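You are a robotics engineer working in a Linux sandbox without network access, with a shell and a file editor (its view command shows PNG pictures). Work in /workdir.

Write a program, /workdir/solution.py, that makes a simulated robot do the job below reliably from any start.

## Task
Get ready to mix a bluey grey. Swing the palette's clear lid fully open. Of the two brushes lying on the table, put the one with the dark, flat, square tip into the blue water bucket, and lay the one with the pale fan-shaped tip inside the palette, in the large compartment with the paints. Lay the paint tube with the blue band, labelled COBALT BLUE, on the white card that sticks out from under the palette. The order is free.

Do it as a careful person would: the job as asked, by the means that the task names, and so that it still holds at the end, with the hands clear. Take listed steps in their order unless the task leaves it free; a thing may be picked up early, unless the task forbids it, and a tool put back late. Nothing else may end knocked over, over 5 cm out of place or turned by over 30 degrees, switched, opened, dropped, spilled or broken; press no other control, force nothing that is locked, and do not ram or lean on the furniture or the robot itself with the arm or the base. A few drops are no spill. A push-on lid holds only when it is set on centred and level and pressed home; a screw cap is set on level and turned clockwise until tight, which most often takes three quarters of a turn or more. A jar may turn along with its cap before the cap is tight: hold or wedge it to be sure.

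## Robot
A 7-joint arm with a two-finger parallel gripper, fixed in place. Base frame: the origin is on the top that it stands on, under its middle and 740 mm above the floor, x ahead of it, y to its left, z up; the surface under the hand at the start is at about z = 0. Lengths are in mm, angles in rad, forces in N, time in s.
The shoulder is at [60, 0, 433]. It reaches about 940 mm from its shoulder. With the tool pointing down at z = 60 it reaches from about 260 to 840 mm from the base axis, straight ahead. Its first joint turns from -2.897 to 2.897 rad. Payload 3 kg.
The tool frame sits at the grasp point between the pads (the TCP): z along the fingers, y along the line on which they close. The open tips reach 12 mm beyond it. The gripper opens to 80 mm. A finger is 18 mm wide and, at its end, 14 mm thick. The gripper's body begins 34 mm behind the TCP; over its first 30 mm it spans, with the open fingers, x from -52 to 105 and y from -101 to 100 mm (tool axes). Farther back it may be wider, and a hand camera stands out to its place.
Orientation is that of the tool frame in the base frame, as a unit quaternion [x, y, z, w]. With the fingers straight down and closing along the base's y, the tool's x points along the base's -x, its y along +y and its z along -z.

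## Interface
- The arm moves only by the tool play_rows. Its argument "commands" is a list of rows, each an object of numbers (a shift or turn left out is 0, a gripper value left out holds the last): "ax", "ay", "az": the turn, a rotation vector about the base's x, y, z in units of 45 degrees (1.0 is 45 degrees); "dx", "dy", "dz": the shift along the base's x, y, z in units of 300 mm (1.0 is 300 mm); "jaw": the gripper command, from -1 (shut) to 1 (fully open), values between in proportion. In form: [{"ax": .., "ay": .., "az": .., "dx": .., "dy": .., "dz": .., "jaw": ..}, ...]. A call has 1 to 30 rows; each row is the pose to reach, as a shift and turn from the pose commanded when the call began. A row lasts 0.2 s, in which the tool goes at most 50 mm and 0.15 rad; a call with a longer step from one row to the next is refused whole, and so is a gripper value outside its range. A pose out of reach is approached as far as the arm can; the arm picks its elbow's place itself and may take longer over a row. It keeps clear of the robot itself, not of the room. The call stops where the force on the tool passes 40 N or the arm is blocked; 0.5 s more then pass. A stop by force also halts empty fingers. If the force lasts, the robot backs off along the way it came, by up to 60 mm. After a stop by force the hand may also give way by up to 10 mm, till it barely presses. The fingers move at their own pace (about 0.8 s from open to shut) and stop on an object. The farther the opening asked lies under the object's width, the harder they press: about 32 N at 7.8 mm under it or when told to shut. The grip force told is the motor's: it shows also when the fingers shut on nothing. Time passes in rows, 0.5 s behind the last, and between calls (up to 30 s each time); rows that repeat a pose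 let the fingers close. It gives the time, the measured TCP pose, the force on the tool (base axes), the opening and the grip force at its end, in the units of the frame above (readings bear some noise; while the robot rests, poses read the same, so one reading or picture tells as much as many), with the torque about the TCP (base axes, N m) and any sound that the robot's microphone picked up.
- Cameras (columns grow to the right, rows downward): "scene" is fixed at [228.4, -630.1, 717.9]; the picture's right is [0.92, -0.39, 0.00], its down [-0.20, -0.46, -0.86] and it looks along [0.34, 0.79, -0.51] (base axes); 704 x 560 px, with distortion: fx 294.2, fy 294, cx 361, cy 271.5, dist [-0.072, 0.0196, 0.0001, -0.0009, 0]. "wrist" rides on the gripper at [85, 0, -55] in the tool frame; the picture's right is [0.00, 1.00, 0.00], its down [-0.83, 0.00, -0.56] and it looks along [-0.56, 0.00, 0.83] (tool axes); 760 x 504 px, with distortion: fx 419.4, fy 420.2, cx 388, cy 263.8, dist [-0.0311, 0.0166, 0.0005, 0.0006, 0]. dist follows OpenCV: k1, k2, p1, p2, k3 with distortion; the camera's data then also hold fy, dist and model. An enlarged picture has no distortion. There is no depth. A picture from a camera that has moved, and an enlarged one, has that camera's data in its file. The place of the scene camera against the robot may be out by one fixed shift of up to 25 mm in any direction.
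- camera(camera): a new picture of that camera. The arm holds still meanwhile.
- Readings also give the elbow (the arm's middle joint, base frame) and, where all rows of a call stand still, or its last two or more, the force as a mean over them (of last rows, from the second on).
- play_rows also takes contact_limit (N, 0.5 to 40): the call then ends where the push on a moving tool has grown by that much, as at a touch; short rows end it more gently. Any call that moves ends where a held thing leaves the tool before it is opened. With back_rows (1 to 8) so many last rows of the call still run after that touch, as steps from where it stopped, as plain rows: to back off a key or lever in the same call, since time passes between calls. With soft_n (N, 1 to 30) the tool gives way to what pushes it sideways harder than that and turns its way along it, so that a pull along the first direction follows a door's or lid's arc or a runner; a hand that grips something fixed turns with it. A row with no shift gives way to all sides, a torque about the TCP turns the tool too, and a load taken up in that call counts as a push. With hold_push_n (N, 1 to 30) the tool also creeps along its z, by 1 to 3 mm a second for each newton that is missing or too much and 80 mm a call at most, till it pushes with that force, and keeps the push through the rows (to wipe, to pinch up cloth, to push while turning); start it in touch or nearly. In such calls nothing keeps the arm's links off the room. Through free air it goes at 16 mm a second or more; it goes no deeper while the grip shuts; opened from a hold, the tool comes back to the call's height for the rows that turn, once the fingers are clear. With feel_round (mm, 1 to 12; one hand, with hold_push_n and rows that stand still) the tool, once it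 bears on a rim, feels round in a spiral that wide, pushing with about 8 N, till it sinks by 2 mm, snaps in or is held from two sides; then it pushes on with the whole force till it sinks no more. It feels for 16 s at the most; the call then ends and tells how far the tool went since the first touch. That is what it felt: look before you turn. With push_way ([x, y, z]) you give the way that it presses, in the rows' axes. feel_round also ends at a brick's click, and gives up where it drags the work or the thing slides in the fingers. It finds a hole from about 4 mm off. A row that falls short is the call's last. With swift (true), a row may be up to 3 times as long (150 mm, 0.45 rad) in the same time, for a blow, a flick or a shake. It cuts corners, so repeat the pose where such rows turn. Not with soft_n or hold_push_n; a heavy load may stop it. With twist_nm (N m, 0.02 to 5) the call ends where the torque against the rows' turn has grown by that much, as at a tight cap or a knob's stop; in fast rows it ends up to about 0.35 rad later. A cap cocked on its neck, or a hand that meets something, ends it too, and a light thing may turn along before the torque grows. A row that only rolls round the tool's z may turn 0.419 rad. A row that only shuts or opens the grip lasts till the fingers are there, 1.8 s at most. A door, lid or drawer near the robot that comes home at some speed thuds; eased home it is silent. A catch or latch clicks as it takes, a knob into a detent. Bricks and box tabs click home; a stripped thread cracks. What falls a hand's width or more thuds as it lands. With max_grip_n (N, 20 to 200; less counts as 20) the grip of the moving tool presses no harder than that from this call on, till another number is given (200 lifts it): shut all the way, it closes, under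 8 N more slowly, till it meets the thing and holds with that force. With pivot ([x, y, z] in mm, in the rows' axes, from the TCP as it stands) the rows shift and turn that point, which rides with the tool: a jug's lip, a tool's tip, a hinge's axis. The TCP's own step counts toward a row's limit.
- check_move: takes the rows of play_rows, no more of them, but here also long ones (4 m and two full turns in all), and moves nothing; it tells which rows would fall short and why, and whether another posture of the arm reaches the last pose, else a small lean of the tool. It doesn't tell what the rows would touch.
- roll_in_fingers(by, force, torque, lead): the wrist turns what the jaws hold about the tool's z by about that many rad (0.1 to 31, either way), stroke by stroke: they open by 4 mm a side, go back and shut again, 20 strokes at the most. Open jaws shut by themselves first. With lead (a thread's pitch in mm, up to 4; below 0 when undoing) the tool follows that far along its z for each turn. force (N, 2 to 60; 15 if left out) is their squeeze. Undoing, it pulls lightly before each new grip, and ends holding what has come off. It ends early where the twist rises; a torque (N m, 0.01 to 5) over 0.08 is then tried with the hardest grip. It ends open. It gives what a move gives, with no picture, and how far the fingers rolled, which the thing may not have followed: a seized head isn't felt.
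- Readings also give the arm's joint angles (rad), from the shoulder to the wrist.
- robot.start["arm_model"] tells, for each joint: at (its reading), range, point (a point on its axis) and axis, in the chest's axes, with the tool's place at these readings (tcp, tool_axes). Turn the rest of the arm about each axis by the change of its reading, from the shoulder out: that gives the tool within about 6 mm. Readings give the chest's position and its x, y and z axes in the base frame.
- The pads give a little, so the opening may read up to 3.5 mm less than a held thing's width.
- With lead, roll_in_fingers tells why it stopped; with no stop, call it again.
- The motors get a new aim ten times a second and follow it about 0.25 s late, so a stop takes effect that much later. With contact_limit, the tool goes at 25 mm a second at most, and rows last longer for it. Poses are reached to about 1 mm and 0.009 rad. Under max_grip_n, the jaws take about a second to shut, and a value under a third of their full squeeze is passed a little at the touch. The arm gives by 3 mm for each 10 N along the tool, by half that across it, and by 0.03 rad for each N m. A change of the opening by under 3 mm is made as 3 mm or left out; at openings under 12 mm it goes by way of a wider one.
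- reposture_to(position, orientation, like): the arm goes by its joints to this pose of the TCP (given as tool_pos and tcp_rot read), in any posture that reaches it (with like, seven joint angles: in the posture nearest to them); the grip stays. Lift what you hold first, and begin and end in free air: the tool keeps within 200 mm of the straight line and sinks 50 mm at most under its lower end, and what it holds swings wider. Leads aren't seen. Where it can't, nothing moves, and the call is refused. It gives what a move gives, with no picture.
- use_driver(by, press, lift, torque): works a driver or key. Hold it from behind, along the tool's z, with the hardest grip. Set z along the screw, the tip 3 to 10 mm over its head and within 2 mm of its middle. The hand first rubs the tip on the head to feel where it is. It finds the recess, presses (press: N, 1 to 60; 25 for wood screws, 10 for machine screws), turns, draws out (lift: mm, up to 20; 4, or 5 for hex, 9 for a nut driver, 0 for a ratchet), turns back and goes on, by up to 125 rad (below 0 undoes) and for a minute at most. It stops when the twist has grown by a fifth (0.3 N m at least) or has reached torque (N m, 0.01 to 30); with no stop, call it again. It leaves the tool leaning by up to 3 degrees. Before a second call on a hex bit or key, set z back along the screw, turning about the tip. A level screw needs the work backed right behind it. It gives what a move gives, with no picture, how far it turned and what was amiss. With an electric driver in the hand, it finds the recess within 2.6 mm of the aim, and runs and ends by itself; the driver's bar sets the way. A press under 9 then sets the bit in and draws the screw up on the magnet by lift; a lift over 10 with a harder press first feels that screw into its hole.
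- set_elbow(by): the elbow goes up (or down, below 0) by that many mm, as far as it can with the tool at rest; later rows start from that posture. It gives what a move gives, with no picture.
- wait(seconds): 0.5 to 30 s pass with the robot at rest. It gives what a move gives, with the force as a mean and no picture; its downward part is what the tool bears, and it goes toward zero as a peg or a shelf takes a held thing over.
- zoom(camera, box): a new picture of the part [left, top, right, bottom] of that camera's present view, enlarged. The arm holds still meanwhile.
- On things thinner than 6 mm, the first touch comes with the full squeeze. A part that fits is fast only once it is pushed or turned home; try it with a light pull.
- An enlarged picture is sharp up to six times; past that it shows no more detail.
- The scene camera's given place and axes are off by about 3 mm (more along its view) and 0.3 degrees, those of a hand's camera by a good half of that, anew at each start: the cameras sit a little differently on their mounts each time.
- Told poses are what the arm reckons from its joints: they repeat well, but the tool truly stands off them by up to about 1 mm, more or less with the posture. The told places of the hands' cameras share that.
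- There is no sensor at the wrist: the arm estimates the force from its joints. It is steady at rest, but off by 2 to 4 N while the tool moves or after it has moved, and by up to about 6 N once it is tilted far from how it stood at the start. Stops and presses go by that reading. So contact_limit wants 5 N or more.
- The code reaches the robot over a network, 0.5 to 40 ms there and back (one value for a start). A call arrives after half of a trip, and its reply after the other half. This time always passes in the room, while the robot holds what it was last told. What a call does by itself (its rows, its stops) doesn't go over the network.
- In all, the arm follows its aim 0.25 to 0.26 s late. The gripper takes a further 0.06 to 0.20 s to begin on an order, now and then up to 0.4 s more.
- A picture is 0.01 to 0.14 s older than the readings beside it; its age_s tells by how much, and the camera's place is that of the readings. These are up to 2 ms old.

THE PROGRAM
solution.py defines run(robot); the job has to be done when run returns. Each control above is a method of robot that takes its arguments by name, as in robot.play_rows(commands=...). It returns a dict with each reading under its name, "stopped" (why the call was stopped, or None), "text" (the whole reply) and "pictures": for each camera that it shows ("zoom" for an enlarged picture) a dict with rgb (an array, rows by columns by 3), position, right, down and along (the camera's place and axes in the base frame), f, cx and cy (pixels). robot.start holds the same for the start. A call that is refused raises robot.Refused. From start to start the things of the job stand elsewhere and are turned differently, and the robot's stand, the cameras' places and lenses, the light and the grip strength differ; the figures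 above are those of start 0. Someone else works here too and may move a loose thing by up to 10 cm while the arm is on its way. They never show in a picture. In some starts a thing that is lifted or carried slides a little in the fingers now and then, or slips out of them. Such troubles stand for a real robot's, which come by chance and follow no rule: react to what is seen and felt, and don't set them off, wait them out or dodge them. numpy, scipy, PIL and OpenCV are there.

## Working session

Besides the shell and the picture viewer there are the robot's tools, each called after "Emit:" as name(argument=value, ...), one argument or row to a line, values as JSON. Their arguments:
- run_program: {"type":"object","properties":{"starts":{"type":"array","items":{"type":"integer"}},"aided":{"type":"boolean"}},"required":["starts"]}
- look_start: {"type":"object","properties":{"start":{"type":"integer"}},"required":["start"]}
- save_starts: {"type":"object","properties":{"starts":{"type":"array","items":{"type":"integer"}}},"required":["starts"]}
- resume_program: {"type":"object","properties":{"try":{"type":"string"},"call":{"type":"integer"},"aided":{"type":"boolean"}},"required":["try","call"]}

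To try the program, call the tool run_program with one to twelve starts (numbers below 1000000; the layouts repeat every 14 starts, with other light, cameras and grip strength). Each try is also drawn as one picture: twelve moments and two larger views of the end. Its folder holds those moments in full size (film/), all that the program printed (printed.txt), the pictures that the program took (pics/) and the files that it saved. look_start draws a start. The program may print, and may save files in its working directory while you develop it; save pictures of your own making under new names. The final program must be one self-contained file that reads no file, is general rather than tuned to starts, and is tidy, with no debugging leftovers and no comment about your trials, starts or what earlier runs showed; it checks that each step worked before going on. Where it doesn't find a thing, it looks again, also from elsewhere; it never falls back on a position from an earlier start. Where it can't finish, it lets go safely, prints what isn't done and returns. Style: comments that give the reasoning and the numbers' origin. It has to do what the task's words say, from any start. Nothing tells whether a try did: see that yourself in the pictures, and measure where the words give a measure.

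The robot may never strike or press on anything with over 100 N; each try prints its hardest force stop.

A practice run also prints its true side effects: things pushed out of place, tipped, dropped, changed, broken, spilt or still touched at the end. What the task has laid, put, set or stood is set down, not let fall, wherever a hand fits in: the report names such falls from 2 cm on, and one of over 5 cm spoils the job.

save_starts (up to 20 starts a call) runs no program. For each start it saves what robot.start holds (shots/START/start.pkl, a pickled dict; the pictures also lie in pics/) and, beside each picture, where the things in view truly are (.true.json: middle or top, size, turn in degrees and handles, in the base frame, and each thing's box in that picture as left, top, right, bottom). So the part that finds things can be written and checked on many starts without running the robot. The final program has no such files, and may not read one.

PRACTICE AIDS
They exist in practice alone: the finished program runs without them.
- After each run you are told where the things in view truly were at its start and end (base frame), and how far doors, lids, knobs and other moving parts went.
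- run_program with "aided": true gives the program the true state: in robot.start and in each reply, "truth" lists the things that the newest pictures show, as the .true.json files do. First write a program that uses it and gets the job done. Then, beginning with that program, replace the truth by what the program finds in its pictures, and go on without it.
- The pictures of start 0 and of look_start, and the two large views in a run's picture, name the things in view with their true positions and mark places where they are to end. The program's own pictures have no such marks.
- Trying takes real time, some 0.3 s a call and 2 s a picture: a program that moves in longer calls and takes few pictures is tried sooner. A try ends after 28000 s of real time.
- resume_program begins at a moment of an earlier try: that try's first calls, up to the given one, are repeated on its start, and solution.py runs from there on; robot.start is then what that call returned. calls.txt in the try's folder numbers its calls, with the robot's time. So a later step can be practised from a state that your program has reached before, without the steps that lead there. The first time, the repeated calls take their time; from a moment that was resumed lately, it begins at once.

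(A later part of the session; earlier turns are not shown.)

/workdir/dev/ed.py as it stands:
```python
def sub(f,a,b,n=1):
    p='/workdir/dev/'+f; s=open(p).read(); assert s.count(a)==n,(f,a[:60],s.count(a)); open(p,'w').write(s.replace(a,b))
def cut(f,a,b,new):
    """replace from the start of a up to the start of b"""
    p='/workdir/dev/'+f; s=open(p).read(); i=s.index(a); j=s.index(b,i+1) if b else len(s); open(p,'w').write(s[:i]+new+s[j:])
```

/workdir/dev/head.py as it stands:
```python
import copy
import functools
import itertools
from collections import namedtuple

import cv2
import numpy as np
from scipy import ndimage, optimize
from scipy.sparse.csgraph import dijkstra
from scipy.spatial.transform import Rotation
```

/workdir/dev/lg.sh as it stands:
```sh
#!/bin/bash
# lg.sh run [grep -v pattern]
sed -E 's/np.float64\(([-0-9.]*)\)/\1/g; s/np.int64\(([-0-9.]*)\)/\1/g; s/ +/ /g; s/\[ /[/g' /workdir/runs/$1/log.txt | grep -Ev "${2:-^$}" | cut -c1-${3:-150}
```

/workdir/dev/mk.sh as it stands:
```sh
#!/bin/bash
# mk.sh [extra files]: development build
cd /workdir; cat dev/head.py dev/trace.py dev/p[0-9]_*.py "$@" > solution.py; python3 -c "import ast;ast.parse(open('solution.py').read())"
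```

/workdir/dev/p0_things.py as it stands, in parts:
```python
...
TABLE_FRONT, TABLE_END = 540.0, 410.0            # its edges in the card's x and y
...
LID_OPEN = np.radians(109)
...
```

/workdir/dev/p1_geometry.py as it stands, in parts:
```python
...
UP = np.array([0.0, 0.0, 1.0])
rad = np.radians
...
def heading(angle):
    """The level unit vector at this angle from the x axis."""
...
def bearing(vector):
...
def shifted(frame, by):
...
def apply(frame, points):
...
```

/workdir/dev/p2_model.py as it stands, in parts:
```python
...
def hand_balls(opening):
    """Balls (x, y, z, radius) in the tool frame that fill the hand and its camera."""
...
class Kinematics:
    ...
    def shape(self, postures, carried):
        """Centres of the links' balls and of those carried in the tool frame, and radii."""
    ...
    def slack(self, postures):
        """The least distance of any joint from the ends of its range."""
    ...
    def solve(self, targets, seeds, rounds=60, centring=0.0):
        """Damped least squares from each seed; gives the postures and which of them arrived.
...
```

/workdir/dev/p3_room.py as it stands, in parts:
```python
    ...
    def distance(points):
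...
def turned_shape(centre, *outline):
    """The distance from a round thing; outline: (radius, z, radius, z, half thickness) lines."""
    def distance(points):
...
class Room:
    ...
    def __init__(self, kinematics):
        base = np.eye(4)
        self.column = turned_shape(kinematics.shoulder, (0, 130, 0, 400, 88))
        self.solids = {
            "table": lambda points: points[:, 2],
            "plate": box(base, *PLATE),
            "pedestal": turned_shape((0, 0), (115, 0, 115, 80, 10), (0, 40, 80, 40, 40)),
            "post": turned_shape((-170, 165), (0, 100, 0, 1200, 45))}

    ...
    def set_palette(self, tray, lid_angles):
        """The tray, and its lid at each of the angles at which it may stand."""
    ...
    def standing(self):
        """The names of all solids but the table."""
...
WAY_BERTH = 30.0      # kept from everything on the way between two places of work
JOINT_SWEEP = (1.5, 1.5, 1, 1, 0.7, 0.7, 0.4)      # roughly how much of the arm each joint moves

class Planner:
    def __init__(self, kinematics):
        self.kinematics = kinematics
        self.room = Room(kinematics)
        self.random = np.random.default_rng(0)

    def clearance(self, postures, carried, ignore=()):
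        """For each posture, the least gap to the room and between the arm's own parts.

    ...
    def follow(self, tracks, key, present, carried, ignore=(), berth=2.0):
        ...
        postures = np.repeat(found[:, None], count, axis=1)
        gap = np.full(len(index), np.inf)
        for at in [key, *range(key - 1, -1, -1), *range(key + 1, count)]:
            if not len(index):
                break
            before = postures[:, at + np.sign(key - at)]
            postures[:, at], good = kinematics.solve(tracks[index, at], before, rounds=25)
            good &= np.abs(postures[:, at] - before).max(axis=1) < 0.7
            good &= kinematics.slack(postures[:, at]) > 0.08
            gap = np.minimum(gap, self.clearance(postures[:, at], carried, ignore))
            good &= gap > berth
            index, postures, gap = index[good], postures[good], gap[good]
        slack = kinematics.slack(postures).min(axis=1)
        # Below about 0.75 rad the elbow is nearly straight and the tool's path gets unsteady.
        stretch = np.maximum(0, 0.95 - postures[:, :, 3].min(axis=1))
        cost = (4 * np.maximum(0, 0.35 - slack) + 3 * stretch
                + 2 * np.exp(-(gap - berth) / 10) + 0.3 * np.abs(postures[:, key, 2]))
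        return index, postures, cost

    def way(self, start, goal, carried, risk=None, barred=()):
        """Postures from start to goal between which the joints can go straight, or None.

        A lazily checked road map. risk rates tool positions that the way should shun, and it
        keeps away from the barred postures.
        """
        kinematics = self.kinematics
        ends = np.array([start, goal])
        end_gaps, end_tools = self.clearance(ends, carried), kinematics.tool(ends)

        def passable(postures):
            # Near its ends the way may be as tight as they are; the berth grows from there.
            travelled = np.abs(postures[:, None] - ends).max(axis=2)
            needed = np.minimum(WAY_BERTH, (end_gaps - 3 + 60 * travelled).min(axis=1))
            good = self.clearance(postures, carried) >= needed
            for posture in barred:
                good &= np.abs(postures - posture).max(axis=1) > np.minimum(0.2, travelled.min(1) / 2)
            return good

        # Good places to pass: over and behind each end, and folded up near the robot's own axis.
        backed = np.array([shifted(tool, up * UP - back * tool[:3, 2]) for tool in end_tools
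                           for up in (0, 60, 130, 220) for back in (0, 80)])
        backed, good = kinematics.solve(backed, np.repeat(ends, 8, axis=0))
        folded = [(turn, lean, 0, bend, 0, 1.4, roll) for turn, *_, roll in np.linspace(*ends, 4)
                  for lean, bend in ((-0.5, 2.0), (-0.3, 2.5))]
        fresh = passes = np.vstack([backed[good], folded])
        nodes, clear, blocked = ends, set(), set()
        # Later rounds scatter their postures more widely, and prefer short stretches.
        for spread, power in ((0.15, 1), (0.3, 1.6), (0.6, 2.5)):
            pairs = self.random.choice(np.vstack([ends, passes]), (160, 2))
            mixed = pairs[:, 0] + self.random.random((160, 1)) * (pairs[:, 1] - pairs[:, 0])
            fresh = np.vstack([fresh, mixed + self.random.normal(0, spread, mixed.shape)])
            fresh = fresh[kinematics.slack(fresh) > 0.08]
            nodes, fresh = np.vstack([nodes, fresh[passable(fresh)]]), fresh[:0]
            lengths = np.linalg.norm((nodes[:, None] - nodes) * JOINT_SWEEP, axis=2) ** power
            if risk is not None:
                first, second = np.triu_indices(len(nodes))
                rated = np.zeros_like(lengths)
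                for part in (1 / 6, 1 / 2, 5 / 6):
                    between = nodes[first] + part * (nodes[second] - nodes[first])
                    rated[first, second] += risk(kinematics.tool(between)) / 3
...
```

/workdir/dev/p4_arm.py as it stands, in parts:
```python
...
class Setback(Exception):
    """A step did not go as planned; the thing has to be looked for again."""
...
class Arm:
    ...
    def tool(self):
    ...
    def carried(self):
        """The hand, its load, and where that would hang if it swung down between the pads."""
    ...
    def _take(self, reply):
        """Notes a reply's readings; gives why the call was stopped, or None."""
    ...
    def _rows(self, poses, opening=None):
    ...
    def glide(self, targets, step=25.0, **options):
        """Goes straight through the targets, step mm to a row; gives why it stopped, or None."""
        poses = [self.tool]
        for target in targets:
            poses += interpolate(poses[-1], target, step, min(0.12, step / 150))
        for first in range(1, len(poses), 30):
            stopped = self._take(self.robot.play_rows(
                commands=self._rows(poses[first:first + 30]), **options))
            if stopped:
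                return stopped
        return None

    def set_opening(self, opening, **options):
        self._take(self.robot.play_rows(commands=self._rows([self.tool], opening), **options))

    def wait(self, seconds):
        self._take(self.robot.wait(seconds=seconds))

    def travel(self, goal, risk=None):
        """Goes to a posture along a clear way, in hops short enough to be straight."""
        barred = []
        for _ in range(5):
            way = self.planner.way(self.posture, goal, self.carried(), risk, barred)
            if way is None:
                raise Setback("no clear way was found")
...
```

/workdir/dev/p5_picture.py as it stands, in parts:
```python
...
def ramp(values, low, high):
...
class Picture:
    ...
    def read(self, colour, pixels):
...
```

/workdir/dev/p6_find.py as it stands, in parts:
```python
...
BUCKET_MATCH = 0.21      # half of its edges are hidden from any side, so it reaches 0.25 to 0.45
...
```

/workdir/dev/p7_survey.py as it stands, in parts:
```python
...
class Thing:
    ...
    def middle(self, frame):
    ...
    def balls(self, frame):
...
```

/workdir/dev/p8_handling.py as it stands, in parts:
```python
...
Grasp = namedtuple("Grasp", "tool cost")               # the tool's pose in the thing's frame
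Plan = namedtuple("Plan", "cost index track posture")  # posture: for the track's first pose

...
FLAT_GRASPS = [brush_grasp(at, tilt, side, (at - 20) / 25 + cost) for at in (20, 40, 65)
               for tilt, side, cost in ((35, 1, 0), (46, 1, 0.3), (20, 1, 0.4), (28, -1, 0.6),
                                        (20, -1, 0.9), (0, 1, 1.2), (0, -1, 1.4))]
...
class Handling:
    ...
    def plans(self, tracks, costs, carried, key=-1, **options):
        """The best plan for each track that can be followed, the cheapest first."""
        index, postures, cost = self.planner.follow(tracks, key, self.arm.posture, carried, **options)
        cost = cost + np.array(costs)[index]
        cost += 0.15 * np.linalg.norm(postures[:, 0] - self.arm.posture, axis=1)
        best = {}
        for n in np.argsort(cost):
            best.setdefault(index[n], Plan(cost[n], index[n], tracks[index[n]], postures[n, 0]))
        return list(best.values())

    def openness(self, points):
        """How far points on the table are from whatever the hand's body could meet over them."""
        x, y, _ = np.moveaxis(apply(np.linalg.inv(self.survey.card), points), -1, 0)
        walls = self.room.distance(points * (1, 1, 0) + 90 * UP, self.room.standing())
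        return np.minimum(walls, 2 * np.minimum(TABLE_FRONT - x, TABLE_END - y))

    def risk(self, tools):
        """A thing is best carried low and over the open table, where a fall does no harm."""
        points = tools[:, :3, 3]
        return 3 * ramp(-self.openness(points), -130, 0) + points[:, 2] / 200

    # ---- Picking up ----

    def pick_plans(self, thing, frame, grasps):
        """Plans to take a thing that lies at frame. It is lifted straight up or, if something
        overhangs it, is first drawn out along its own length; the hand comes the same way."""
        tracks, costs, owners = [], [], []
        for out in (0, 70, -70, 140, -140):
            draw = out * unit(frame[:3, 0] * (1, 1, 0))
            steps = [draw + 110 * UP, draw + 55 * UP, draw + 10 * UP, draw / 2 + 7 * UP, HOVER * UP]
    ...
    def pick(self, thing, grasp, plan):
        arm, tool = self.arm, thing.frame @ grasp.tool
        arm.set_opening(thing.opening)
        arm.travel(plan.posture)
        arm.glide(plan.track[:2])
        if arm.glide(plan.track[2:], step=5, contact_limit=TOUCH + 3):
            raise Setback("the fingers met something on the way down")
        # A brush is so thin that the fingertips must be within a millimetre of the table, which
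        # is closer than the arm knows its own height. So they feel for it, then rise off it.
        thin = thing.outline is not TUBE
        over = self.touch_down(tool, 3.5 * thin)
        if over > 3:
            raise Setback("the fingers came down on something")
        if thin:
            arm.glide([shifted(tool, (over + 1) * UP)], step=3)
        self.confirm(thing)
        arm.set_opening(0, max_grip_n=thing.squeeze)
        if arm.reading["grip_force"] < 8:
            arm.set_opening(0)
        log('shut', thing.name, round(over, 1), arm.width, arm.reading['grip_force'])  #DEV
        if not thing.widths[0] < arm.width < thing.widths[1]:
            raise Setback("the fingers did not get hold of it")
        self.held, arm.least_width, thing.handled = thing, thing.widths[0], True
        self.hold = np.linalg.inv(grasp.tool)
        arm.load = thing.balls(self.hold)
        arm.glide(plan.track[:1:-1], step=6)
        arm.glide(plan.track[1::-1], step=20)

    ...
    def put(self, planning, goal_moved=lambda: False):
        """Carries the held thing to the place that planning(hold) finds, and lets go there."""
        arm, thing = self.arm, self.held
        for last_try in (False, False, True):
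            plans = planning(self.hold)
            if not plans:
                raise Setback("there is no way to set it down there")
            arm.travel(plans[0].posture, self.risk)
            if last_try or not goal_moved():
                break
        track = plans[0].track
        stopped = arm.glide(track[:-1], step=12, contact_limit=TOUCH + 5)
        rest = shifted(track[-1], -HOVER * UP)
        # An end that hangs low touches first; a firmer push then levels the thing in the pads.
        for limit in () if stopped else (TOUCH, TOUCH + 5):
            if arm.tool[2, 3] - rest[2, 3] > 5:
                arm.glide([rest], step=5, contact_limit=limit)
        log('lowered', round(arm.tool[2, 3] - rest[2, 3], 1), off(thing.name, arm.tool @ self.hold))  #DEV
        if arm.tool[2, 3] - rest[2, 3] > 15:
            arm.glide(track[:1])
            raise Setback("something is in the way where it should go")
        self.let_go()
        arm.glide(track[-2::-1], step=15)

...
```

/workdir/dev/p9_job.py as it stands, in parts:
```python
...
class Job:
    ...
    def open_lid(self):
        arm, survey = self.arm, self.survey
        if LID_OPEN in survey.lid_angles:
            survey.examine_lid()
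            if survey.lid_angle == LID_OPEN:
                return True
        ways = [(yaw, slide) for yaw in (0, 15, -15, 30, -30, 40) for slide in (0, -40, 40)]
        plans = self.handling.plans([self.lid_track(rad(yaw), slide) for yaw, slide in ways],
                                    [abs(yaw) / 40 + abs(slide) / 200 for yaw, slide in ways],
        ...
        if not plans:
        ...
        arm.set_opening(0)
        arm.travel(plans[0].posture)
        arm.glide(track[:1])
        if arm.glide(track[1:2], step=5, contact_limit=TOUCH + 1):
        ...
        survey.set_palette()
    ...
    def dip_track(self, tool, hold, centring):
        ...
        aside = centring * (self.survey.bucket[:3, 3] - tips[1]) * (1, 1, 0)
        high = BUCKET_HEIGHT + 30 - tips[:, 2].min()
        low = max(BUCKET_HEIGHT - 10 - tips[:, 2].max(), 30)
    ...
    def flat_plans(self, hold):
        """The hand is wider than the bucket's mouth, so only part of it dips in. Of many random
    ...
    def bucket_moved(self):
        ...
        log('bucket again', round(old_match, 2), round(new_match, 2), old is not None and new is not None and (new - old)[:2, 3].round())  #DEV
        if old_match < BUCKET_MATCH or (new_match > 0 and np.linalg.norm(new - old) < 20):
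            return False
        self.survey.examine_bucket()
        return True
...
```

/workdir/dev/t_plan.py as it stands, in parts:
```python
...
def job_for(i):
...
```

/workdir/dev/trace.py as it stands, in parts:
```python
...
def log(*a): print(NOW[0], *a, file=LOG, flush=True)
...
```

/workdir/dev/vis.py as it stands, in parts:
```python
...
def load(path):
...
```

```bash
cd /workdir; cat > tmp/a.py <<'E'
exec(open('/workdir/dev/t_plan.py').read().split("if __name__")[0])
for i in range(14):
    j=job_for(i); S=j.survey; inv=np.linalg.inv(S.card)
    f=lambda p: apply(inv,p)[:2].round().astype(int)
    print(i,'base',f((0,0,0)),'bucket',f(S.bucket[:3,3]),round(np.linalg.norm(S.bucket[:2,3])),*[f"{t.name[:4]} {f(t.middle(t.frame))} {np.degrees(bearing((inv@t.frame)[:3,0])):.0f} r{np.linalg.norm(t.middle(t.frame)[:2]):.0f}" for t in S.things])
j=job_for(13); P=j.arm.planner; K=j.arm.kinematics
for q in ([0.998, 0.323, -0.454, 2.916, 2.012, 0.157, -1.518],[-1.54,.52,.73,2.58,1.98,-.37,1.14],[-1.2,.46,.46,2.4,1.35,.19,-.1]):
    q=np.array(q); c,r=K.shape(q,hand_balls(30)); c=c[0]; links=np.r_[K.links,np.full(len(hand_balls(30)),7)]
    print(P.clearance(q,hand_balls(30)),[ (n,[int((s(c)-r)[links==l].min()) for l in (4,5,6,7)]) for n,s in [('col',P.room.column),('plate',P.room.solids['plate']),('ped',P.room.solids['pedestal'])]])
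print(K.low,K.high)
E
python3 tmp/a.py; tail -c 1500 runs/020_start7/printed.txt
```

```text
0 base [ 376 -452] bucket [ 51 319] 837 pain [  79 -397] 85 r301 fan  [ 294 -180] 137 r285 flat [328 319] 74 r773
1 base [ 372 -502] bucket [-29 308] 905 pain [  80 -398] 85 r310 fan  [ 416 -268] 14 r238 flat [322 128] -111 r633
2 base [ 372 -502] bucket [-45 300] 905 pain [  80 -398] 85 r310 fan  [376  21] -177 r523 flat [333 340] 147 r843
3 base [ 372 -503] bucket [-45 300] 904 pain [  80 -397] 85 r311 fan  [ 396 -188] -119 r316 flat [351 166] -10 r669
4 base [ 372 -502] bucket [-45 300] 905 pain [  80 -398] 85 r310 fan  [ 431 -165] 175 r343 flat [323 326] -49 r829
5 base [ 372 -503] bucket [ 95 296] 846 pain [  80 -397] 85 r311 fan  [ 314 -188] -14 r320 flat [335  47] -37 r551
6 base [ 372 -502] bucket [-45 300] 905 pain [  80 -398] 85 r310 fan  [ 309 -196] -62 r313 flat [238 223] 77 r737
7 base [ 376 -452] bucket [-45 300] 862 pain [  79 -397] 85 r301 fan  [ 320 -140] 161 r317 flat [382 147] -142 r599
8 base [ 372 -502] bucket [ 57 304] 866 pain [  80 -398] 85 r310 fan  [ 428 -163] 80 r344 flat [280 280] 81 r787
9 base [ 372 -502] bucket [ -6 314] 899 pain [  80 -397] 85 r311 fan  [ 335 -170] 77 r334 flat [348  20] 39 r523
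10 base [ 364 -603] bucket [-45 300] 991 pain [  80 -397] 85 r351 fan  [ 323 -323] -33 r283 flat [318  33] 134 r638
11 base [ 348 -801] bucket [-45 300] 1169 pain [  80 -398] 85 r484 fan  [ 430 -288] 150 r520 flat [268  16] -48 r821
12 base [ 372 -502] bucket [-40 316] 917 pain [  80 -398] 85 r310 fan  [383 -39] -20 r463 flat [218  35] 78 r559
13 base [ 376 -452] bucket [-80 315] 893 pain [  80 -397] 85 r302 fan  [ 375 -183] -91 r269 flat [236  -6] 100 r468
[14.38] [('col', [146, 69, 77, 14]), ('plate', [250, 182, 134, 70]), ('ped', [292, 209, 163, 94])]
[111.98] [('col', [197, 165, 174, 163]), ('plate', [301, 203, 158, 118]), ('ped', [370, 260, 224, 188])]
[121.52] [('col', [225, 258, 275, 279]), ('plate', [387, 291, 239, 222]), ('ped', [457, 362, 314, 300])]
[-2.86 -1.73 -2.86  0.1  -2.86 -0.58 -3.65] [2.86 1.73 2.86 3.04 2.86 3.12 2.08]
Not done: putting the flat brush into the bucket, as it was not found.
```

```bash
cd /workdir; cat > tmp/e.py <<'E'
exec(open('/workdir/dev/ed.py').read())
sub('p3_room.py','''        self.column = turned_shape(kinematics.shoulder, (0, 130, 0, 400, 88))
''','''        # The robot's own column is 88 mm in radius, and its controller keeps 15 mm off it.
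        self.column = turned_shape(kinematics.shoulder, (0, 130, 0, 400, 105))
''')
sub('p3_room.py','''        self.random = np.random.default_rng(0)

    def clearance''','''        self.random = np.random.default_rng(0)
        self.refused = []        # postures that the arm's controller would not go to

    def clearance''')
sub('p3_room.py','''            good &= kinematics.slack(postures[:, at]) > 0.08
''','''            good &= kinematics.slack(postures[:, at]) > 0.08
            for posture in self.refused:
                good &= np.abs(postures[:, at] - posture).max(axis=1) > 0.3
''')
sub('p3_room.py','''        fresh = passes = np.vstack([backed[good], folded])
''','''        fresh = passes = np.vstack([backed[good], folded])
        if risk is not None:       # then also beside and below each end
            beside = np.array([shifted(tool, out * heading(turn) - down * UP) for tool in end_tools
                               for out, down in ((130, 0), (260, 0), (200, 80), (220, 170))
                               for turn in rad(np.arange(0, 360, 45))])
            beside, good = kinematics.solve(beside, np.repeat(ends, 32, axis=0), rounds=25)
            fresh = np.vstack([fresh, beside[good]])
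''')
sub('p3_room.py','''            pairs = self.random.choice(np.vstack([ends, passes]), (160, 2))
            mixed = pairs[:, 0] + self.random.random((160, 1)) * (pairs[:, 1] - pairs[:, 0])
''','''            pairs = self.random.choice(np.vstack([ends, passes]), (int(100 * power), 2))
            mixed = pairs[:, 0] + self.random.random((len(pairs), 1)) * np.diff(pairs, axis=1)[:, 0]
''')
sub('p4_arm.py','''        for first in range(1, len(poses), 30):
            stopped = self._take(self.robot.play_rows(
                commands=self._rows(poses[first:first + 30]), **options))
            if stopped:
                return stopped
        return None
''','''        for first in range(1, len(poses), 30):
            stopped = self._take(self.robot.play_rows(
                commands=self._rows(poses[first:first + 30]), **options))
            if "out of reach, approached as far as the arm can" in self.reading:
                self.planner.refused.append(self.posture)
                raise Setback("the arm could not follow its track")
            if stopped:
                return stopped
        return None

    def can_follow(self, plan):
        """Asks the arm, which stands at the plan's start, whether it can go along its track."""
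        reply = self.robot.check_move(commands=self._rows(plan.track))
        if "would fall short" in reply:
            log('SHORT', reply["would fall short"])  #DEV
            self.planner.refused.append(plan.postures[-1])
            return False
        return True
''')
sub('p8_handling.py','''Plan = namedtuple("Plan", "cost index track posture")  # posture: for the track's first pose''','''Plan = namedtuple("Plan", "cost index track postures")''')
sub('p8_handling.py','''tracks[index[n]], postures[n, 0]))''','''tracks[index[n]], postures[n]))''')
sub('p8_handling.py','''        arm.travel(plan.posture)
        arm.glide(plan.track[:2])
''','''        arm.travel(plan.postures[0])
        if not arm.can_follow(plan):
            raise Setback("the arm can't get down to it")
        arm.glide(plan.track[:2])
''')
sub('p8_handling.py','''        for last_try in (False, False, True):
            plans = planning(self.hold)
            if not plans:
                raise Setback("there is no way to set it down there")
            arm.travel(plans[0].posture, self.risk)
            if last_try or not goal_moved():
                break
''','''        for last_try in (False, False, False, True):
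            plans = planning(self.hold)
            if not plans:
                raise Setback("there is no way to set it down there")
            arm.travel(plans[0].postures[0], self.risk)
            if last_try or (arm.can_follow(plans[0]) and not goal_moved()):
                break
''')
sub('p8_handling.py','''arm.travel(plans[0].posture)''','''arm.travel(plans[0].postures[0])''')
sub('p9_job.py','''        arm.travel(plans[0].posture)
''','''        arm.travel(plans[0].postures[0])
        if not arm.can_follow(plans[0]):
            raise Setback("the arm can't follow the lid")
''')
cut('p8_handling.py','    def openness(self','    # ---- Picking up','''    def from_edge(self, points):
        """How far points are from the table's front and from its end behind the bucket."""
        x, y, _ = np.moveaxis(apply(np.linalg.inv(self.survey.card), points), -1, 0)
        return np.minimum(TABLE_FRONT - x, TABLE_END - y)

    def from_walls(self, points):
        """How far points on the table are from whatever the hand's body could meet over them."""
        return self.room.distance(points * (1, 1, 0) + 90 * UP, self.room.standing())

    def openness(self, points):
        return np.minimum(self.from_walls(points), 2 * self.from_edge(points))

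    def risk(self, tools):
        """A thing is best carried low and over the open table, where a fall does no harm. Worst
        is a fall off the table, and a brush bounces about half as far as it has fallen."""
        points = tools[:, :3, 3] + tools[:, :3, :3] @ self.arm.load[:, :3].mean(axis=0)
        height = points[:, 2]
        return (12 * ramp(height / 2 - self.from_edge(points), -110, 30)
                + 3 * ramp(-self.from_walls(points), -130, 0) + height / 100)

''')
sub('p9_job.py','''        if old_match < BUCKET_MATCH or (new_match > 0 and np.linalg.norm(new - old) < 20):
            return False
''','''        if min(old_match, new_match) < BUCKET_MATCH or np.linalg.norm(new - old) < 20:
            return False        # the same, or hidden by the arm
''')
E
python3 tmp/e.py; cat > tmp/a.py <<'E'
exec(open('/workdir/dev/t_plan.py').read().split("if __name__")[0])
for i in range(14):
    j=job_for(i); S=j.survey; H=j.handling; A=j.arm; inv=np.linalg.inv(S.card); H.in_the_way=lambda *a:0
    S.lid_angle=LID_OPEN; S.lid_angles=[LID_OPEN]; S.set_palette()
    th=j.flat; picks=H.pick_plans(th,th.frame,FLAT_GRASPS)
    if not picks: print(i,'none'); continue
    p=picks[0]; hold=np.linalg.inv(FLAT_GRASPS[p.index].tool)
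    A.reading=dict(A.reading); A.reading['joint angles']=p.postures[0]; A.reading['gripper_width']=6; A.load=th.balls(hold)
    t0=time.time(); q=j.flat_plans(hold); t1=time.time()
    if not q: print(i,'noq'); continue
    w=A.planner.way(p.postures[0],q[0].postures[0],A.carried(),H.risk); t2=time.time()
    T=A.kinematics.tool(w)
    print(i,f'{t1-t0:.1f} {t2-t1:.1f}s',*[f"{apply(inv@t@hold,(110,0,0)).round().astype(int)}{np.degrees(np.arcsin((t@hold)[2,0])):.0f}" for t in T], np.abs(np.diff(w,axis=0)).max(axis=1).round(1))
E
python3 tmp/a.py
```

```text
0 0.4 0.6s [328 318 114]0 [312 119  34]0 [291 223 156]-11 [229 139 226]-90 [184 192 306]-90 [100 292 306]-90 [0.7 1.4 2.9 0.3 0.4]
1 0.3 0.4s [322 129 114]-0 [452 -24  34]-0 [153 267 305]-84 [ 24 278 306]-84 [0.6 2.2 0.2]
2 0.3 0.5s [334 339 114]-0 [410 249  52]-7 [318 140  34]0 [203 257 226]-90 [  4 273 366]-90 [  4 273 306]-90 [0.2 0.7 2.6 0.5 0.1]
3 0.2 0.5s [350 166 114]-0 [333 -33  34]0 [243 237 306]-86 [114 248 306]-86 [-16 259 306]-86 [0.7 2.5 0.2 0.3]
4 none
5 0.3 1.0s [334  47 114]-0 [335  28 128]-9 [265 143 278]-58 [166 233 353]-73 [115 273 305]-73 [0.7 1.7 0.3 0.2]
6 0.2 0.3s [238 222 114]0 [358 149  61]-12 [103 246 289]-32 [-42 293 366]-64 [-42 293 306]-64 [0.2 0.9 0.5 0.1]
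7 0.3 0.9s [382 148 114]-0 [366 -52  34]-0 [197 180 273]-66 [ 61 242 351]-90 [  4 273 306]-90 [0.8 1.5 0.4 0.2]
8 0.3 0.2s [280 279 114]0 [425 239  69]-1 [245 179 154]-12 [189 177 306]-90 [105 277 306]-90 [0.1 0.7 2.7 0.4]
9 0.2 0.3s [347  20 114]-0 [165 264 306]-86 [ 35 275 306]-86 [3.2 0.2]
10 0.2 0.8s [318  33 114]-0 [246  81 236]-16 [290 175 245]-64 [ 49 270 413]-77 [ -3 266 305]-83 [0.7 1.1 0.3 0.2]
11 none
12 none
13 0.3 0.8s [237  -7 114]0 [310  -5 113]2 [ 48 290 332]-89 [-26 304 306]-89 [0.1 3.9 0.2]
```

```bash
cd /workdir; cat > tmp/e.py <<'E'
exec(open('/workdir/dev/ed.py').read())
sub('p3_room.py','''        end_gaps, end_tools = self.clearance(ends, carried), kinematics.tool(ends)

        def passable(postures):
            # Near its ends the way may be as tight as they are; the berth grows from there.
            travelled = np.abs(postures[:, None] - ends).max(axis=2)
            needed = np.minimum(WAY_BERTH, (end_gaps - 3 + 60 * travelled).min(axis=1))
            good = self.clearance(postures, carried) >= needed
''','''
        def gaps(postures):
            """To the room, and to the layer on the table in which small things lie."""
            lowest = kinematics.shape(postures, carried[carried[:, 3] > 0])[0][..., 2].min(axis=1)
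            return np.c_[self.clearance(postures, carried), lowest - LOOSE_HEIGHT]

        end_gaps, end_tools = gaps(ends), kinematics.tool(ends)

        def passable(postures):
            # Near its ends the way may be as tight as they are; the berth grows from there.
            travelled = np.abs(postures[:, None] - ends).max(axis=2)
            needed = (end_gaps - 3 + 60 * travelled[..., None]).min(axis=1)
            good = np.all(gaps(postures) >= np.minimum(WAY_BERTH, needed), axis=1)
''')
sub('p3_room.py','''JOINT_SWEEP =''','''LOOSE_HEIGHT = 40.0   # a tube of paint is 30 mm high
JOINT_SWEEP =''')
sub('p9_job.py','BUCKET_HEIGHT + 30 - tips','BUCKET_HEIGHT + 38 - tips')
sub('p8_handling.py','''+ height / 100)''','''+ np.maximum(height, 100) / 100)''')
E
python3 tmp/e.py; python3 tmp/a.py; dev/mk.sh
```

```text
0 0.4 0.3s [328 318 114]0 [307  59 114]0 [157 260 359]-90 [100 292 314]-90 [0.8 3.8 0.2]
1 0.3 0.4s [322 129 114]-0 [406  30 114]-0 [153 267 313]-84 [ 24 278 314]-84 [0.5 2.3 0.2]
2 0.3 0.3s [334 339 114]-0 [418 240 114]-0 [203 257 234]-90 [134 262 314]-90 [  4 273 314]-90 [0.3 3.  0.2 0.2]
3 0.2 0.5s [350 166 114]-0 [434  67 114]-0 [114 248 314]-86 [-16 259 314]-86 [0.5 2.6 0.3]
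4 none
5 0.3 0.8s [334  47 114]-0 [265 143 284]-58 [115 273 313]-73 [1.4 0.4]
6 0.2 0.1s [238 222 114]0 [103 249 295]-32 [-42 293 314]-64 [0.9 0.5]
7 0.3 0.3s [382 148 114]-0 [172 167 249]-63 [134 263 314]-90 [  4 273 314]-90 [1.9 0.4 0.2]
8 0.3 0.1s [280 279 114]0 [450 255 121]-3 [245 179 154]-12 [189 177 314]-90 [105 277 314]-90 [0.3 0.5 2.7 0.4]
9 0.2 0.2s [347  20 114]-0 [165 264 313]-86 [ 35 275 314]-86 [3.1 0.2]
10 0.2 0.4s [318  33 114]-0 [321 103 319]-37 [ -3 266 313]-83 [1.1 1. ]
11 none
12 none
13 0.3 0.5s [237  -7 114]0 [251 100 204]8 [109 244 260]-72 [-26 304 374]-89 [-26 304 314]-89 [0.6 3.2 0.3 0.1]
```

Emit:
run_program(
  starts=[98,99,13,7,102,110],
  aided=true,
)

```text
start 98: the program ran to its end; ended at 219 s after 158 calls; force stops 0; side effects: none; picture: runs/022_start98/film.png
truly, at the start (base frame, mm): palette lid middle [587.0, -8.0, 197.0], turned to 0.3 degrees (shut 0.0, open 109.0); flat brush middle [613.0, -454.0, 5.0], turned -56.0 degrees; water bucket middle [798.0, -251.0, 93.0], turned -124.0 degrees; fan stippler brush middle [250.0, -115.0, 4.0], turned 7.0 degrees; palette top [588.0, -6.0, 158.0], turned -130.0 degrees; paint tube middle [230.0, 194.0, 8.0], turned -135.0 degrees; test board middle [560.0, 13.0, 151.0], turned -130.0 degrees
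truly, at the end (base frame, mm): palette lid middle [705.0, 132.0, 265.0], turned to 109.0 degrees (shut 0.0, open 109.0); flat brush middle [732.0, -264.0, 100.0], turned 27.0 degrees; water bucket middle [798.0, -251.0, 93.0], turned -124.0 degrees; fan stippler brush middle [594.0, 6.0, 162.0], turned -36.0 degrees; palette top [589.0, -6.0, 158.0], turned -130.0 degrees; paint tube middle [432.0, 119.0, 161.0], turned -42.0 degrees; test board middle [560.0, 13.0, 151.0], turned -130.0 degrees; canvas middle [856.0, 73.0, 638.0], turned -130.0 degrees; easel frame middle [865.0, 96.0, 537.0], turned to 0.0 degrees (shut 0.0, open 7.0); rigger brush middle [684.0, -102.0, 174.0], turned 50.0 degrees; detail brush middle [697.0, -103.0, 161.0], turned 50.0 degrees; round brush middle [684.0, -87.0, 161.0], turned 50.0 degrees
truly, parts that move: palette lid turns from 0 (shut) to 109 (open) degrees: 0.3 at the start, 0.3 to 109 on the way, 109 at the end; easel frame turns from 0 (shut) to 7 (open) degrees: 0 at the start, 0 to 0 on the way, 0 at the end; upper paint drawer slides from 0 (shut) to 155 (open) mm: 0 at the start, 0 to 0 on the way, 0 at the end; lower paint drawer slides from 0 (shut) to 155 (open) mm: 0 at the start, 0 to 0 on the way, 0 at the end; bucket handle turns from -36 (shut) to 100 (open) degrees: -36 at the start, -36 to -36 on the way, -36 at the end

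start 99: the program ran to its end; ended at 259 s after 185 calls; force stops 0; side effects: none; picture: runs/022_start99/film.png
truly, at the start (base frame, mm): palette lid middle [622.0, -43.0, 197.0], turned to 0.3 degrees (shut 0.0, open 109.0); flat brush middle [519.0, -379.0, 5.0], turned 119.0 degrees; water bucket middle [878.0, -218.0, 93.0], turned -139.0 degrees; fan stippler brush middle [155.0, -175.0, 4.0], turned -116.0 degrees; palette top [624.0, -41.0, 158.0], turned -130.0 degrees; paint tube middle [265.0, 159.0, 8.0], turned -135.0 degrees; test board middle [595.0, -22.0, 151.0], turned -130.0 degrees
truly, at the end (base frame, mm): palette lid middle [741.0, 97.0, 265.0], turned to 109.0 degrees (shut 0.0, open 109.0); flat brush middle [815.0, -240.0, 100.0], turned 20.0 degrees; water bucket middle [878.0, -218.0, 93.0], turned -139.0 degrees; fan stippler brush middle [625.0, -34.0, 162.0], turned -40.0 degrees; palette top [624.0, -41.0, 158.0], turned -130.0 degrees; paint tube middle [519.0, -182.0, 8.0], turned -26.0 degrees; test board middle [595.0, -22.0, 151.0], turned -130.0 degrees; canvas middle [892.0, 38.0, 638.0], turned -130.0 degrees; easel frame middle [900.0, 61.0, 537.0], turned to 0.0 degrees (shut 0.0, open 7.0); rigger brush middle [720.0, -138.0, 174.0], turned 50.0 degrees; detail brush middle [732.0, -138.0, 161.0], turned 50.0 degrees; round brush middle [720.0, -123.0, 161.0], turned 50.0 degrees
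truly, parts that move: palette lid turns from 0 (shut) to 109 (open) degrees: 0.3 at the start, 0.3 to 109 on the way, 109 at the end; easel frame turns from 0 (shut) to 7 (open) degrees: 0 at the start, 0 to 0 on the way, 0 at the end; upper paint drawer slides from 0 (shut) to 155 (open) mm: 0 at the start, 0 to 0 on the way, 0 at the end; lower paint drawer slides from 0 (shut) to 155 (open) mm: 0 at the start, 0 to 0 on the way, 0 at the end; bucket handle turns from -36 (shut) to 100 (open) degrees: -36 at the start, -36 to -36 on the way, -36 at the end; water mister trigger turns from 0 (shut) to 20 (open) degrees: -0 at the start, -0 to -0 on the way, -0 at the end
Not done: laying the tube on the card, as the hand can't get at it.

start 13: the program ran to its end; ended at 232 s after 157 calls; force stops 0; side effects: none; picture: runs/022_start13/film.png
truly, at the start (base frame, mm): palette lid middle [421.0, 409.0, 197.0], turned to 0.3 degrees (shut 0.0, open 109.0); flat brush middle [423.0, 173.0, 5.0], turned 15.0 degrees; water bucket middle [727.0, 518.0, 93.0], turned -3.0 degrees; fan stippler brush middle [279.0, 24.0, 4.0], turned -176.0 degrees; palette top [420.0, 412.0, 158.0], turned -85.0 degrees; paint tube middle [25.0, 300.0, 8.0], turned -90.0 degrees; test board middle [387.0, 405.0, 151.0], turned -85.0 degrees
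truly, at the end (base frame, mm): palette lid middle [406.0, 592.0, 265.0], turned to 109.0 degrees (shut 0.0, open 109.0); flat brush middle [711.0, 445.0, 102.0], turned 81.0 degrees; water bucket middle [727.0, 518.0, 93.0], turned -3.0 degrees; fan stippler brush middle [412.0, 419.0, 162.0], turned 6.0 degrees; palette top [421.0, 412.0, 158.0], turned -85.0 degrees; paint tube middle [223.0, 379.0, 161.0], turned -177.0 degrees; test board middle [387.0, 405.0, 151.0], turned -85.0 degrees; canvas middle [554.0, 657.0, 638.0], turned -85.0 degrees; easel frame middle [544.0, 680.0, 537.0], turned to 0.0 degrees (shut 0.0, open 7.0); rigger brush middle [557.0, 412.0, 174.0], turned 95.0 degrees; detail brush middle [566.0, 420.0, 161.0], turned 95.0 degrees; round brush middle [546.0, 422.0, 161.0], turned 95.0 degrees
truly, parts that move: palette lid turns from 0 (shut) to 109 (open) degrees: 0.3 at the start, 0.3 to 109 on the way, 109 at the end; easel frame turns from 0 (shut) to 7 (open) degrees: 0 at the start, 0 to 0 on the way, 0 at the end; upper paint drawer slides from 0 (shut) to 155 (open) mm: 0 at the start, 0 to 0 on the way, 0 at the end; bucket handle turns from -36 (shut) to 100 (open) degrees: -36 at the start, -36 to -36 on the way, -36 at the end; strut wing nut turns from 0 (shut) to 180 (open) degrees: 0 at the start, 0 to 0 on the way, 0 at the end; lower paint drawer slides from 0 (shut) to 155 (open) mm: 0 at the start, 0 to 0 on the way, 0 at the end; water mister trigger turns from 0 (shut) to 20 (open) degrees: -0 at the start, -0 to -0 on the way, -0 at the end

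start 7: the program ran to its end; ended at 262 s after 187 calls; force stops 0; side effects: none; picture: runs/022_start7/film.png
truly, at the start (base frame, mm): palette lid middle [587.0, -8.0, 197.0], turned to 0.3 degrees (shut 0.0, open 109.0); flat brush middle [453.0, -403.0, 5.0], turned 88.0 degrees; water bucket middle [846.0, -166.0, 93.0], turned -130.0 degrees; fan stippler brush middle [265.0, -165.0, 4.0], turned 31.0 degrees; palette top [588.0, -6.0, 158.0], turned -130.0 degrees; paint tube middle [230.0, 194.0, 8.0], turned -135.0 degrees; test board middle [560.0, 13.0, 151.0], turned -130.0 degrees
truly, at the end (base frame, mm): palette lid middle [705.0, 132.0, 265.0], turned to 109.0 degrees (shut 0.0, open 109.0); flat brush middle [777.0, -177.0, 101.0], turned 20.0 degrees; water bucket middle [846.0, -166.0, 93.0], turned -130.0 degrees; fan stippler brush middle [588.0, 5.0, 162.0], turned -38.0 degrees; palette top [589.0, -6.0, 158.0], turned -130.0 degrees; paint tube middle [430.0, 113.0, 161.0], turned -41.0 degrees; test board middle [560.0, 13.0, 151.0], turned -130.0 degrees; canvas middle [856.0, 73.0, 638.0], turned -130.0 degrees; easel frame middle [865.0, 96.0, 537.0], turned to 0.0 degrees (shut 0.0, open 7.0); rigger brush middle [685.0, -102.0, 174.0], turned 50.0 degrees; detail brush middle [697.0, -103.0, 161.0], turned 50.0 degrees; round brush middle [684.0, -87.0, 161.0], turned 50.0 degrees
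truly, parts that move: palette lid turns from 0 (shut) to 109 (open) degrees: 0.3 at the start, 0.3 to 109 on the way, 109 at the end; easel frame turns from 0 (shut) to 7 (open) degrees: 0 at the start, 0 to 0 on the way, 0 at the end; strut wing nut turns from 0 (shut) to 180 (open) degrees: 0 at the start, 0 to 0 on the way, 0 at the end; upper paint drawer slides from 0 (shut) to 155 (open) mm: 0 at the start, 0 to 0 on the way, 0 at the end; lower paint drawer slides from 0 (shut) to 155 (open) mm: 0 at the start, 0 to 0 on the way, 0 at the end; bucket handle turns from -36 (shut) to 100 (open) degrees: -36 at the start, -36 to -36 on the way, -36 at the end

start 102: the program ran to its end; ended at 291 s after 202 calls; force stops 0; side effects: none; picture: runs/022_start102/film.png
truly, at the start (base frame, mm): palette lid middle [622.0, -43.0, 197.0], turned to 0.3 degrees (shut 0.0, open 109.0); flat brush middle [674.0, -498.0, 5.0], turned -179.0 degrees; water bucket middle [882.0, -201.0, 93.0], turned -130.0 degrees; fan stippler brush middle [212.0, -271.0, 4.0], turned 45.0 degrees; palette top [624.0, -41.0, 158.0], turned -130.0 degrees; paint tube middle [265.0, 159.0, 8.0], turned -135.0 degrees; test board middle [595.0, -22.0, 151.0], turned -130.0 degrees
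truly, at the end (base frame, mm): palette lid middle [741.0, 96.0, 265.0], turned to 109.0 degrees (shut 0.0, open 109.0); flat brush middle [811.0, -212.0, 101.0], turned 23.0 degrees; water bucket middle [882.0, -201.0, 93.0], turned -130.0 degrees; fan stippler brush middle [623.0, -31.0, 162.0], turned -41.0 degrees; palette top [624.0, -41.0, 158.0], turned -130.0 degrees; paint tube middle [457.0, 74.0, 161.0], turned -41.0 degrees; test board middle [595.0, -22.0, 151.0], turned -130.0 degrees; canvas middle [892.0, 38.0, 638.0], turned -130.0 degrees; easel frame middle [900.0, 61.0, 537.0], turned to 0.0 degrees (shut 0.0, open 7.0); rigger brush middle [720.0, -138.0, 174.0], turned 50.0 degrees; detail brush middle [732.0, -138.0, 161.0], turned 50.0 degrees; round brush middle [719.0, -123.0, 161.0], turned 50.0 degrees
truly, parts that move: palette lid turns from 0 (shut) to 109 (open) degrees: 0.3 at the start, 0.3 to 109 on the way, 109 at the end; easel frame turns from 0 (shut) to 7 (open) degrees: 0 at the start, 0 to 0 on the way, 0 at the end; upper paint drawer slides from 0 (shut) to 155 (open) mm: 0 at the start, 0 to 0 on the way, 0 at the end; lower paint drawer slides from 0 (shut) to 155 (open) mm: 0 at the start, 0 to 0 on the way, 0 at the end; bucket handle turns from -36 (shut) to 100 (open) degrees: -36 at the start, -36 to -36 on the way, -36 at the end

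start 110: the program ran to its end; ended at 225 s after 150 calls; force stops 0; side effects: none; picture: runs/022_start110/film.png
truly, at the start (base frame, mm): palette lid middle [622.0, -43.0, 197.0], turned to 0.3 degrees (shut 0.0, open 109.0); flat brush middle [503.0, -221.0, 5.0], turned -52.0 degrees; water bucket middle [891.0, -215.0, 93.0], turned -46.0 degrees; fan stippler brush middle [356.0, -302.0, 4.0], turned -150.0 degrees; palette top [624.0, -41.0, 158.0], turned -130.0 degrees; paint tube middle [265.0, 159.0, 8.0], turned -135.0 degrees; test board middle [595.0, -22.0, 151.0], turned -130.0 degrees; strut wing nut middle [773.0, 256.0, 363.0], turned to 0.0 degrees (shut 0.0, open 180.0)
truly, at the end (base frame, mm): palette lid middle [740.0, 96.0, 265.0], turned to 109.0 degrees (shut 0.0, open 109.0); flat brush middle [822.0, -229.0, 101.0], turned 27.0 degrees; water bucket middle [891.0, -215.0, 93.0], turned -46.0 degrees; fan stippler brush middle [625.0, -31.0, 162.0], turned -41.0 degrees; palette top [624.0, -41.0, 158.0], turned -130.0 degrees; paint tube middle [470.0, 84.0, 161.0], turned -41.0 degrees; test board middle [595.0, -22.0, 151.0], turned -130.0 degrees; canvas middle [892.0, 38.0, 638.0], turned -130.0 degrees; easel frame middle [900.0, 61.0, 537.0], turned to 0.0 degrees (shut 0.0, open 7.0); rigger brush middle [720.0, -138.0, 174.0], turned 50.0 degrees; detail brush middle [732.0, -138.0, 161.0], turned 50.0 degrees; round brush middle [719.0, -123.0, 161.0], turned 50.0 degrees
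truly, parts that move: palette lid turns from 0 (shut) to 109 (open) degrees: 0.3 at the start, 0.3 to 109 on the way, 109 at the end; strut wing nut turns from 0 (shut) to 180 (open) degrees: 0 at the start, 0 to 0 on the way, 0 at the end; easel frame turns from 0 (shut) to 7 (open) degrees: 0 at the start, 0 to 0 on the way, 0 at the end; upper paint drawer slides from 0 (shut) to 155 (open) mm: 0 at the start, 0 to 0 on the way, 0 at the end; lower paint drawer slides from 0 (shut) to 155 (open) mm: 0 at the start, 0 to 0 on the way, 0 at the end; bucket handle turns from -36 (shut) to 100 (open) degrees: -36 at the start, -36 to -36 on the way, -36 at the end
```

```bash
cd /workdir; F=' card |rough|dip gap| tray .* yaw'; dev/lg.sh 022_start99 "$F" 170 | head -50; for s in 98 13 7 102 110; do echo == $s; dev/lg.sh 022_start$s "$F" 120 | grep -E 'SETBACK|LOST|SHORT|REFUSED|shut|!|MOVE'; done
```

```text
7.9 calibrate [1.2 0.7] [2. 1.87]
7.9 lid (0, 0) 0.79
33.3 lid seen 113 0.56 1.0
38.4 not found paint tube [] err [399 -210 161] yaw -149 pitch 0/82
47.2 found paint tube 0.84 err [-1 1 -3] yaw 1 pitch -2/82
47.2 bring paint tube (1, 2.4, 1.64)
59.3 confirm 0.52 0.88 0.52 -6 err [-1 1 0] yaw 1 pitch 0/82
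60.9 shut paint tube -0.8 26.5 17.0
64.0 REFUSED [1.06 0.36 -0.62 2.81 -1.76 -0.2 -3.28] [0.99 0.33 -0.4 2.66 -1.31 -0.2 -2.85]
64.0 REFUSED [1.06 0.36 -0.62 2.81 -1.76 -0.2 -3.28] [0.75 0.1 -0.23 2.65 -1.02 0.29 -2.52]
66.1 REFUSED [0.74 0.25 -0.36 2.65 -1.97 -0.23 -3.23] [0.62 0.15 -0.14 2.76 -1.25 -0.08 -2.28]
67.8 REFUSED [0.94 0.18 -0.64 2.66 -2.08 -0.37 -3.05] [0.73 0.11 -0.31 2.75 -1.38 -0.17 -2.1 ]
69.3 REFUSED [0.6 0.26 -0.39 2.52 -2. -0.45 -2.87] [0.56 0.17 -0.19 2.66 -1.31 -0.23 -1.99]
69.3 SETBACK lay_tube the arm was stopped on its way
83.1 ! stopped in row 10: the held thing left the tool; the command {} [329.3, -135.0, 14.3] [0.7, -0.6, -0.2] 10.5
83.1 MOVE paint t [330 -155 54] -> [324 -287 8] 177.0 82
95.3 found paint tube 0.73 err [0 2 -2] yaw 1 pitch 3/82
95.3 bring paint tube (1, 1.47, 1.75)
105.1 confirm 0.52 0.9 0.52 6 err [0 2 0] yaw 1 pitch 0/82
107.1 shut paint tube 0.1 26.7 15.2
111.7 ! the held thing left the tool; the commanded pose is now the {'heard': 'thud'} [427.4, -150.9, 210.0] [-2.2, -1.4, -0.8] 1.9
111.7 MOVE paint t [324 -288 119] -> [518 -181 8] -25.0 82
111.7 SETBACK lay_tube it slipped out of the fingers
115.5 found paint tube 0.84 err [-1 1 1] yaw 178 pitch -1/83
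115.5 bring paint tube None
115.5 SETBACK lay_tube the hand can't get at it
119.7 found paint tube 0.81 err [1 1 -4] yaw 179 pitch -1/83
119.7 bring paint tube None
119.7 SETBACK lay_tube the hand can't get at it
124.1 found paint tube 0.81 err [1 3 -3] yaw 179 pitch -4/83
124.1 bring paint tube None
124.1 SETBACK lay_tube the hand can't get at it
128.5 found paint tube 0.81 err [1 1 -2] yaw 179 pitch -1/83
128.5 bring paint tube None
128.5 SETBACK lay_tube the hand can't get at it
132.8 found paint tube 0.79 err [1 1 -1] yaw 179 pitch 1/83
132.8 bring paint tube None
132.8 SETBACK lay_tube the hand can't get at it
137.2 found paint tube 0.79 err [1 1 -1] yaw 179 pitch -0/83
137.2 bring paint tube None
137.2 SETBACK lay_tube the hand can't get at it
143.2 found fan brush 0.72 err [1 2 -1] yaw -0 pitch 0/0
143.2 bring fan brush (28, 2.9, 1.2)
156.2 confirm 0.62 0.67 0.62 0 err [1 2 0] yaw -0 pitch 0/0
157.4 shut fan brush -0.5 7.0 27.6
164.2 ! the held thing left the tool; the commanded pose is now the {} [418.4, -227.3, 163.9] [0.6, -0.7, 0.1] 0.0
164.2 MOVE fan sti [376 -185 143] -> [404 -217 4] -21.0 0
164.2 SETBACK lay_fan it slipped out of the fingers
168.2 found fan brush 0.74 err [-1 1 0] yaw 0 pitch 0/0
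168.2 bring fan brush (1, 2.06, 0.92)
== 98
52.8 shut paint tube 0.2 28.9 16.1
90.7 shut fan brush -0.6 7.8 29.9
97.4 ! the held thing left the tool; the commanded pose is now the {} [316.1, -239.8, 141.2] [-0.5, 0.4, 0.9] 0.0
97.4 MOVE fan sti [250 -115 113] -> [311 -255 4] 65.0 0
97.4 SETBACK lay_fan it slipped out of the fingers
115.0 shut fan brush -0.8 7.8 30.2
117.2 ! stopped in row 3: the held thing left the tool; the commande {} [313.6, -245.3, 66.5] [0.5, 0.3, -0.8] 0.0
117.2 SETBACK lay_fan it slipped out of the fingers
134.3 shut fan brush -0.5 7.8 29.7
146.3 ! stopped in row 4: the held thing left the tool; the commande {} [595.6, -4.6, 248.7] [0.7, 0.7, -0.1] 0.0
146.3 SETBACK lay_fan it slipped out of the fingers
182.6 shut flat brush -1.0 4.4 30.2
209.1 MOVE flat br [756 -250 113] -> [732 -264 100] 27.0 108
== 13
55.1 MOVE paint t [25 300 8] -> [26 360 8] -94.0 82
72.8 shut paint tube 0.5 26.2 18.1
107.2 MOVE fan sti [279 24 4] -> [288 41 4] -176.0 0
109.9 MOVE fan sti [288 41 4] -> [318 95 4] -176.0 0
112.0 SETBACK lay_fan it no longer lay between the fingers
141.9 shut fan brush -0.5 7.6 37.0
197.5 shut flat brush -1.0 4.7 36.6
222.7 MOVE flat br [713 465 125] -> [711 447 103] 81.0 102
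== 7
52.4 shut paint tube 0.6 28.1 17.3
56.9 ! the held thing left the tool; the commanded pose is now the {'heard': 'thud'} [279.9, 234.4, 152.9] [-0.1, -0.9, 
56.9 MOVE paint t [230 195 117] -> [322 273 8] 71.0 82
56.9 SETBACK lay_tube it slipped out of the fingers
73.1 shut paint tube 0.0 26.4 15.4
114.3 shut fan brush -0.5 7.9 25.9
120.5 ! the held thing left the tool; the commanded pose is now the {'heard': 'thud'} [310.1, -285.5, 130.7] [-0.1, -0.1
120.5 SETBACK lay_fan it slipped out of the fingers
136.8 shut fan brush -0.8 7.9 25.7
141.5 ! the held thing left the tool; the commanded pose is now the {'heard': 'thud'} [342.3, -282.7, 134.3] [-1.3, -0.4
141.5 MOVE fan sti [295 -294 114] -> [362 -302 4] 65.0 180
141.5 SETBACK lay_fan it slipped out of the fingers
157.3 shut fan brush -0.9 7.9 25.8
202.3 shut flat brush -1.5 4.6 25.6
204.7 ! stopped in row 4: the held thing left the tool; the commande {} [452.4, -483.1, 83.9] [-1.0, -1.7, -2.3] 0.0
204.7 SETBACK dip_flat it slipped out of the fingers
229.4 shut flat brush -1.3 4.6 25.7
253.7 MOVE flat br [803 -167 113] -> [777 -177 101] 20.0 106
== 102
52.4 shut paint tube -0.3 26.0 18.8
55.5 ! stopped in row 6: the held thing left the tool; the commande {'heard': 'thud, thud'} [252.0, 173.5, 125.6] [-0.5,
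55.5 SETBACK lay_tube it slipped out of the fingers
76.1 shut paint tube 0.5 26.0 19.3
121.1 shut fan brush -0.6 7.5 39.5
169.3 shut flat brush -0.8 14.0 39.6
169.3 SETBACK dip_flat the fingers did not get hold of it
194.2 MOVE flat br [674 -498 5] -> [595 -502 5] -180.0 0
196.3 SETBACK dip_flat it no longer lay between the fingers
223.5 shut flat brush -0.8 8.8 40.0
260.0 shut flat brush -0.9 4.4 39.9
281.6 MOVE flat br [836 -200 113] -> [820 -207 103] 21.0 101
== 110
59.0 shut paint tube -0.2 26.3 18.0
103.6 shut fan brush -0.6 7.6 32.5
146.8 shut flat brush -0.8 12.2 32.2
188.2 shut flat brush -0.7 4.3 32.2
216.1 MOVE flat br [848 -216 113] -> [822 -229 101] 27.0 106
```

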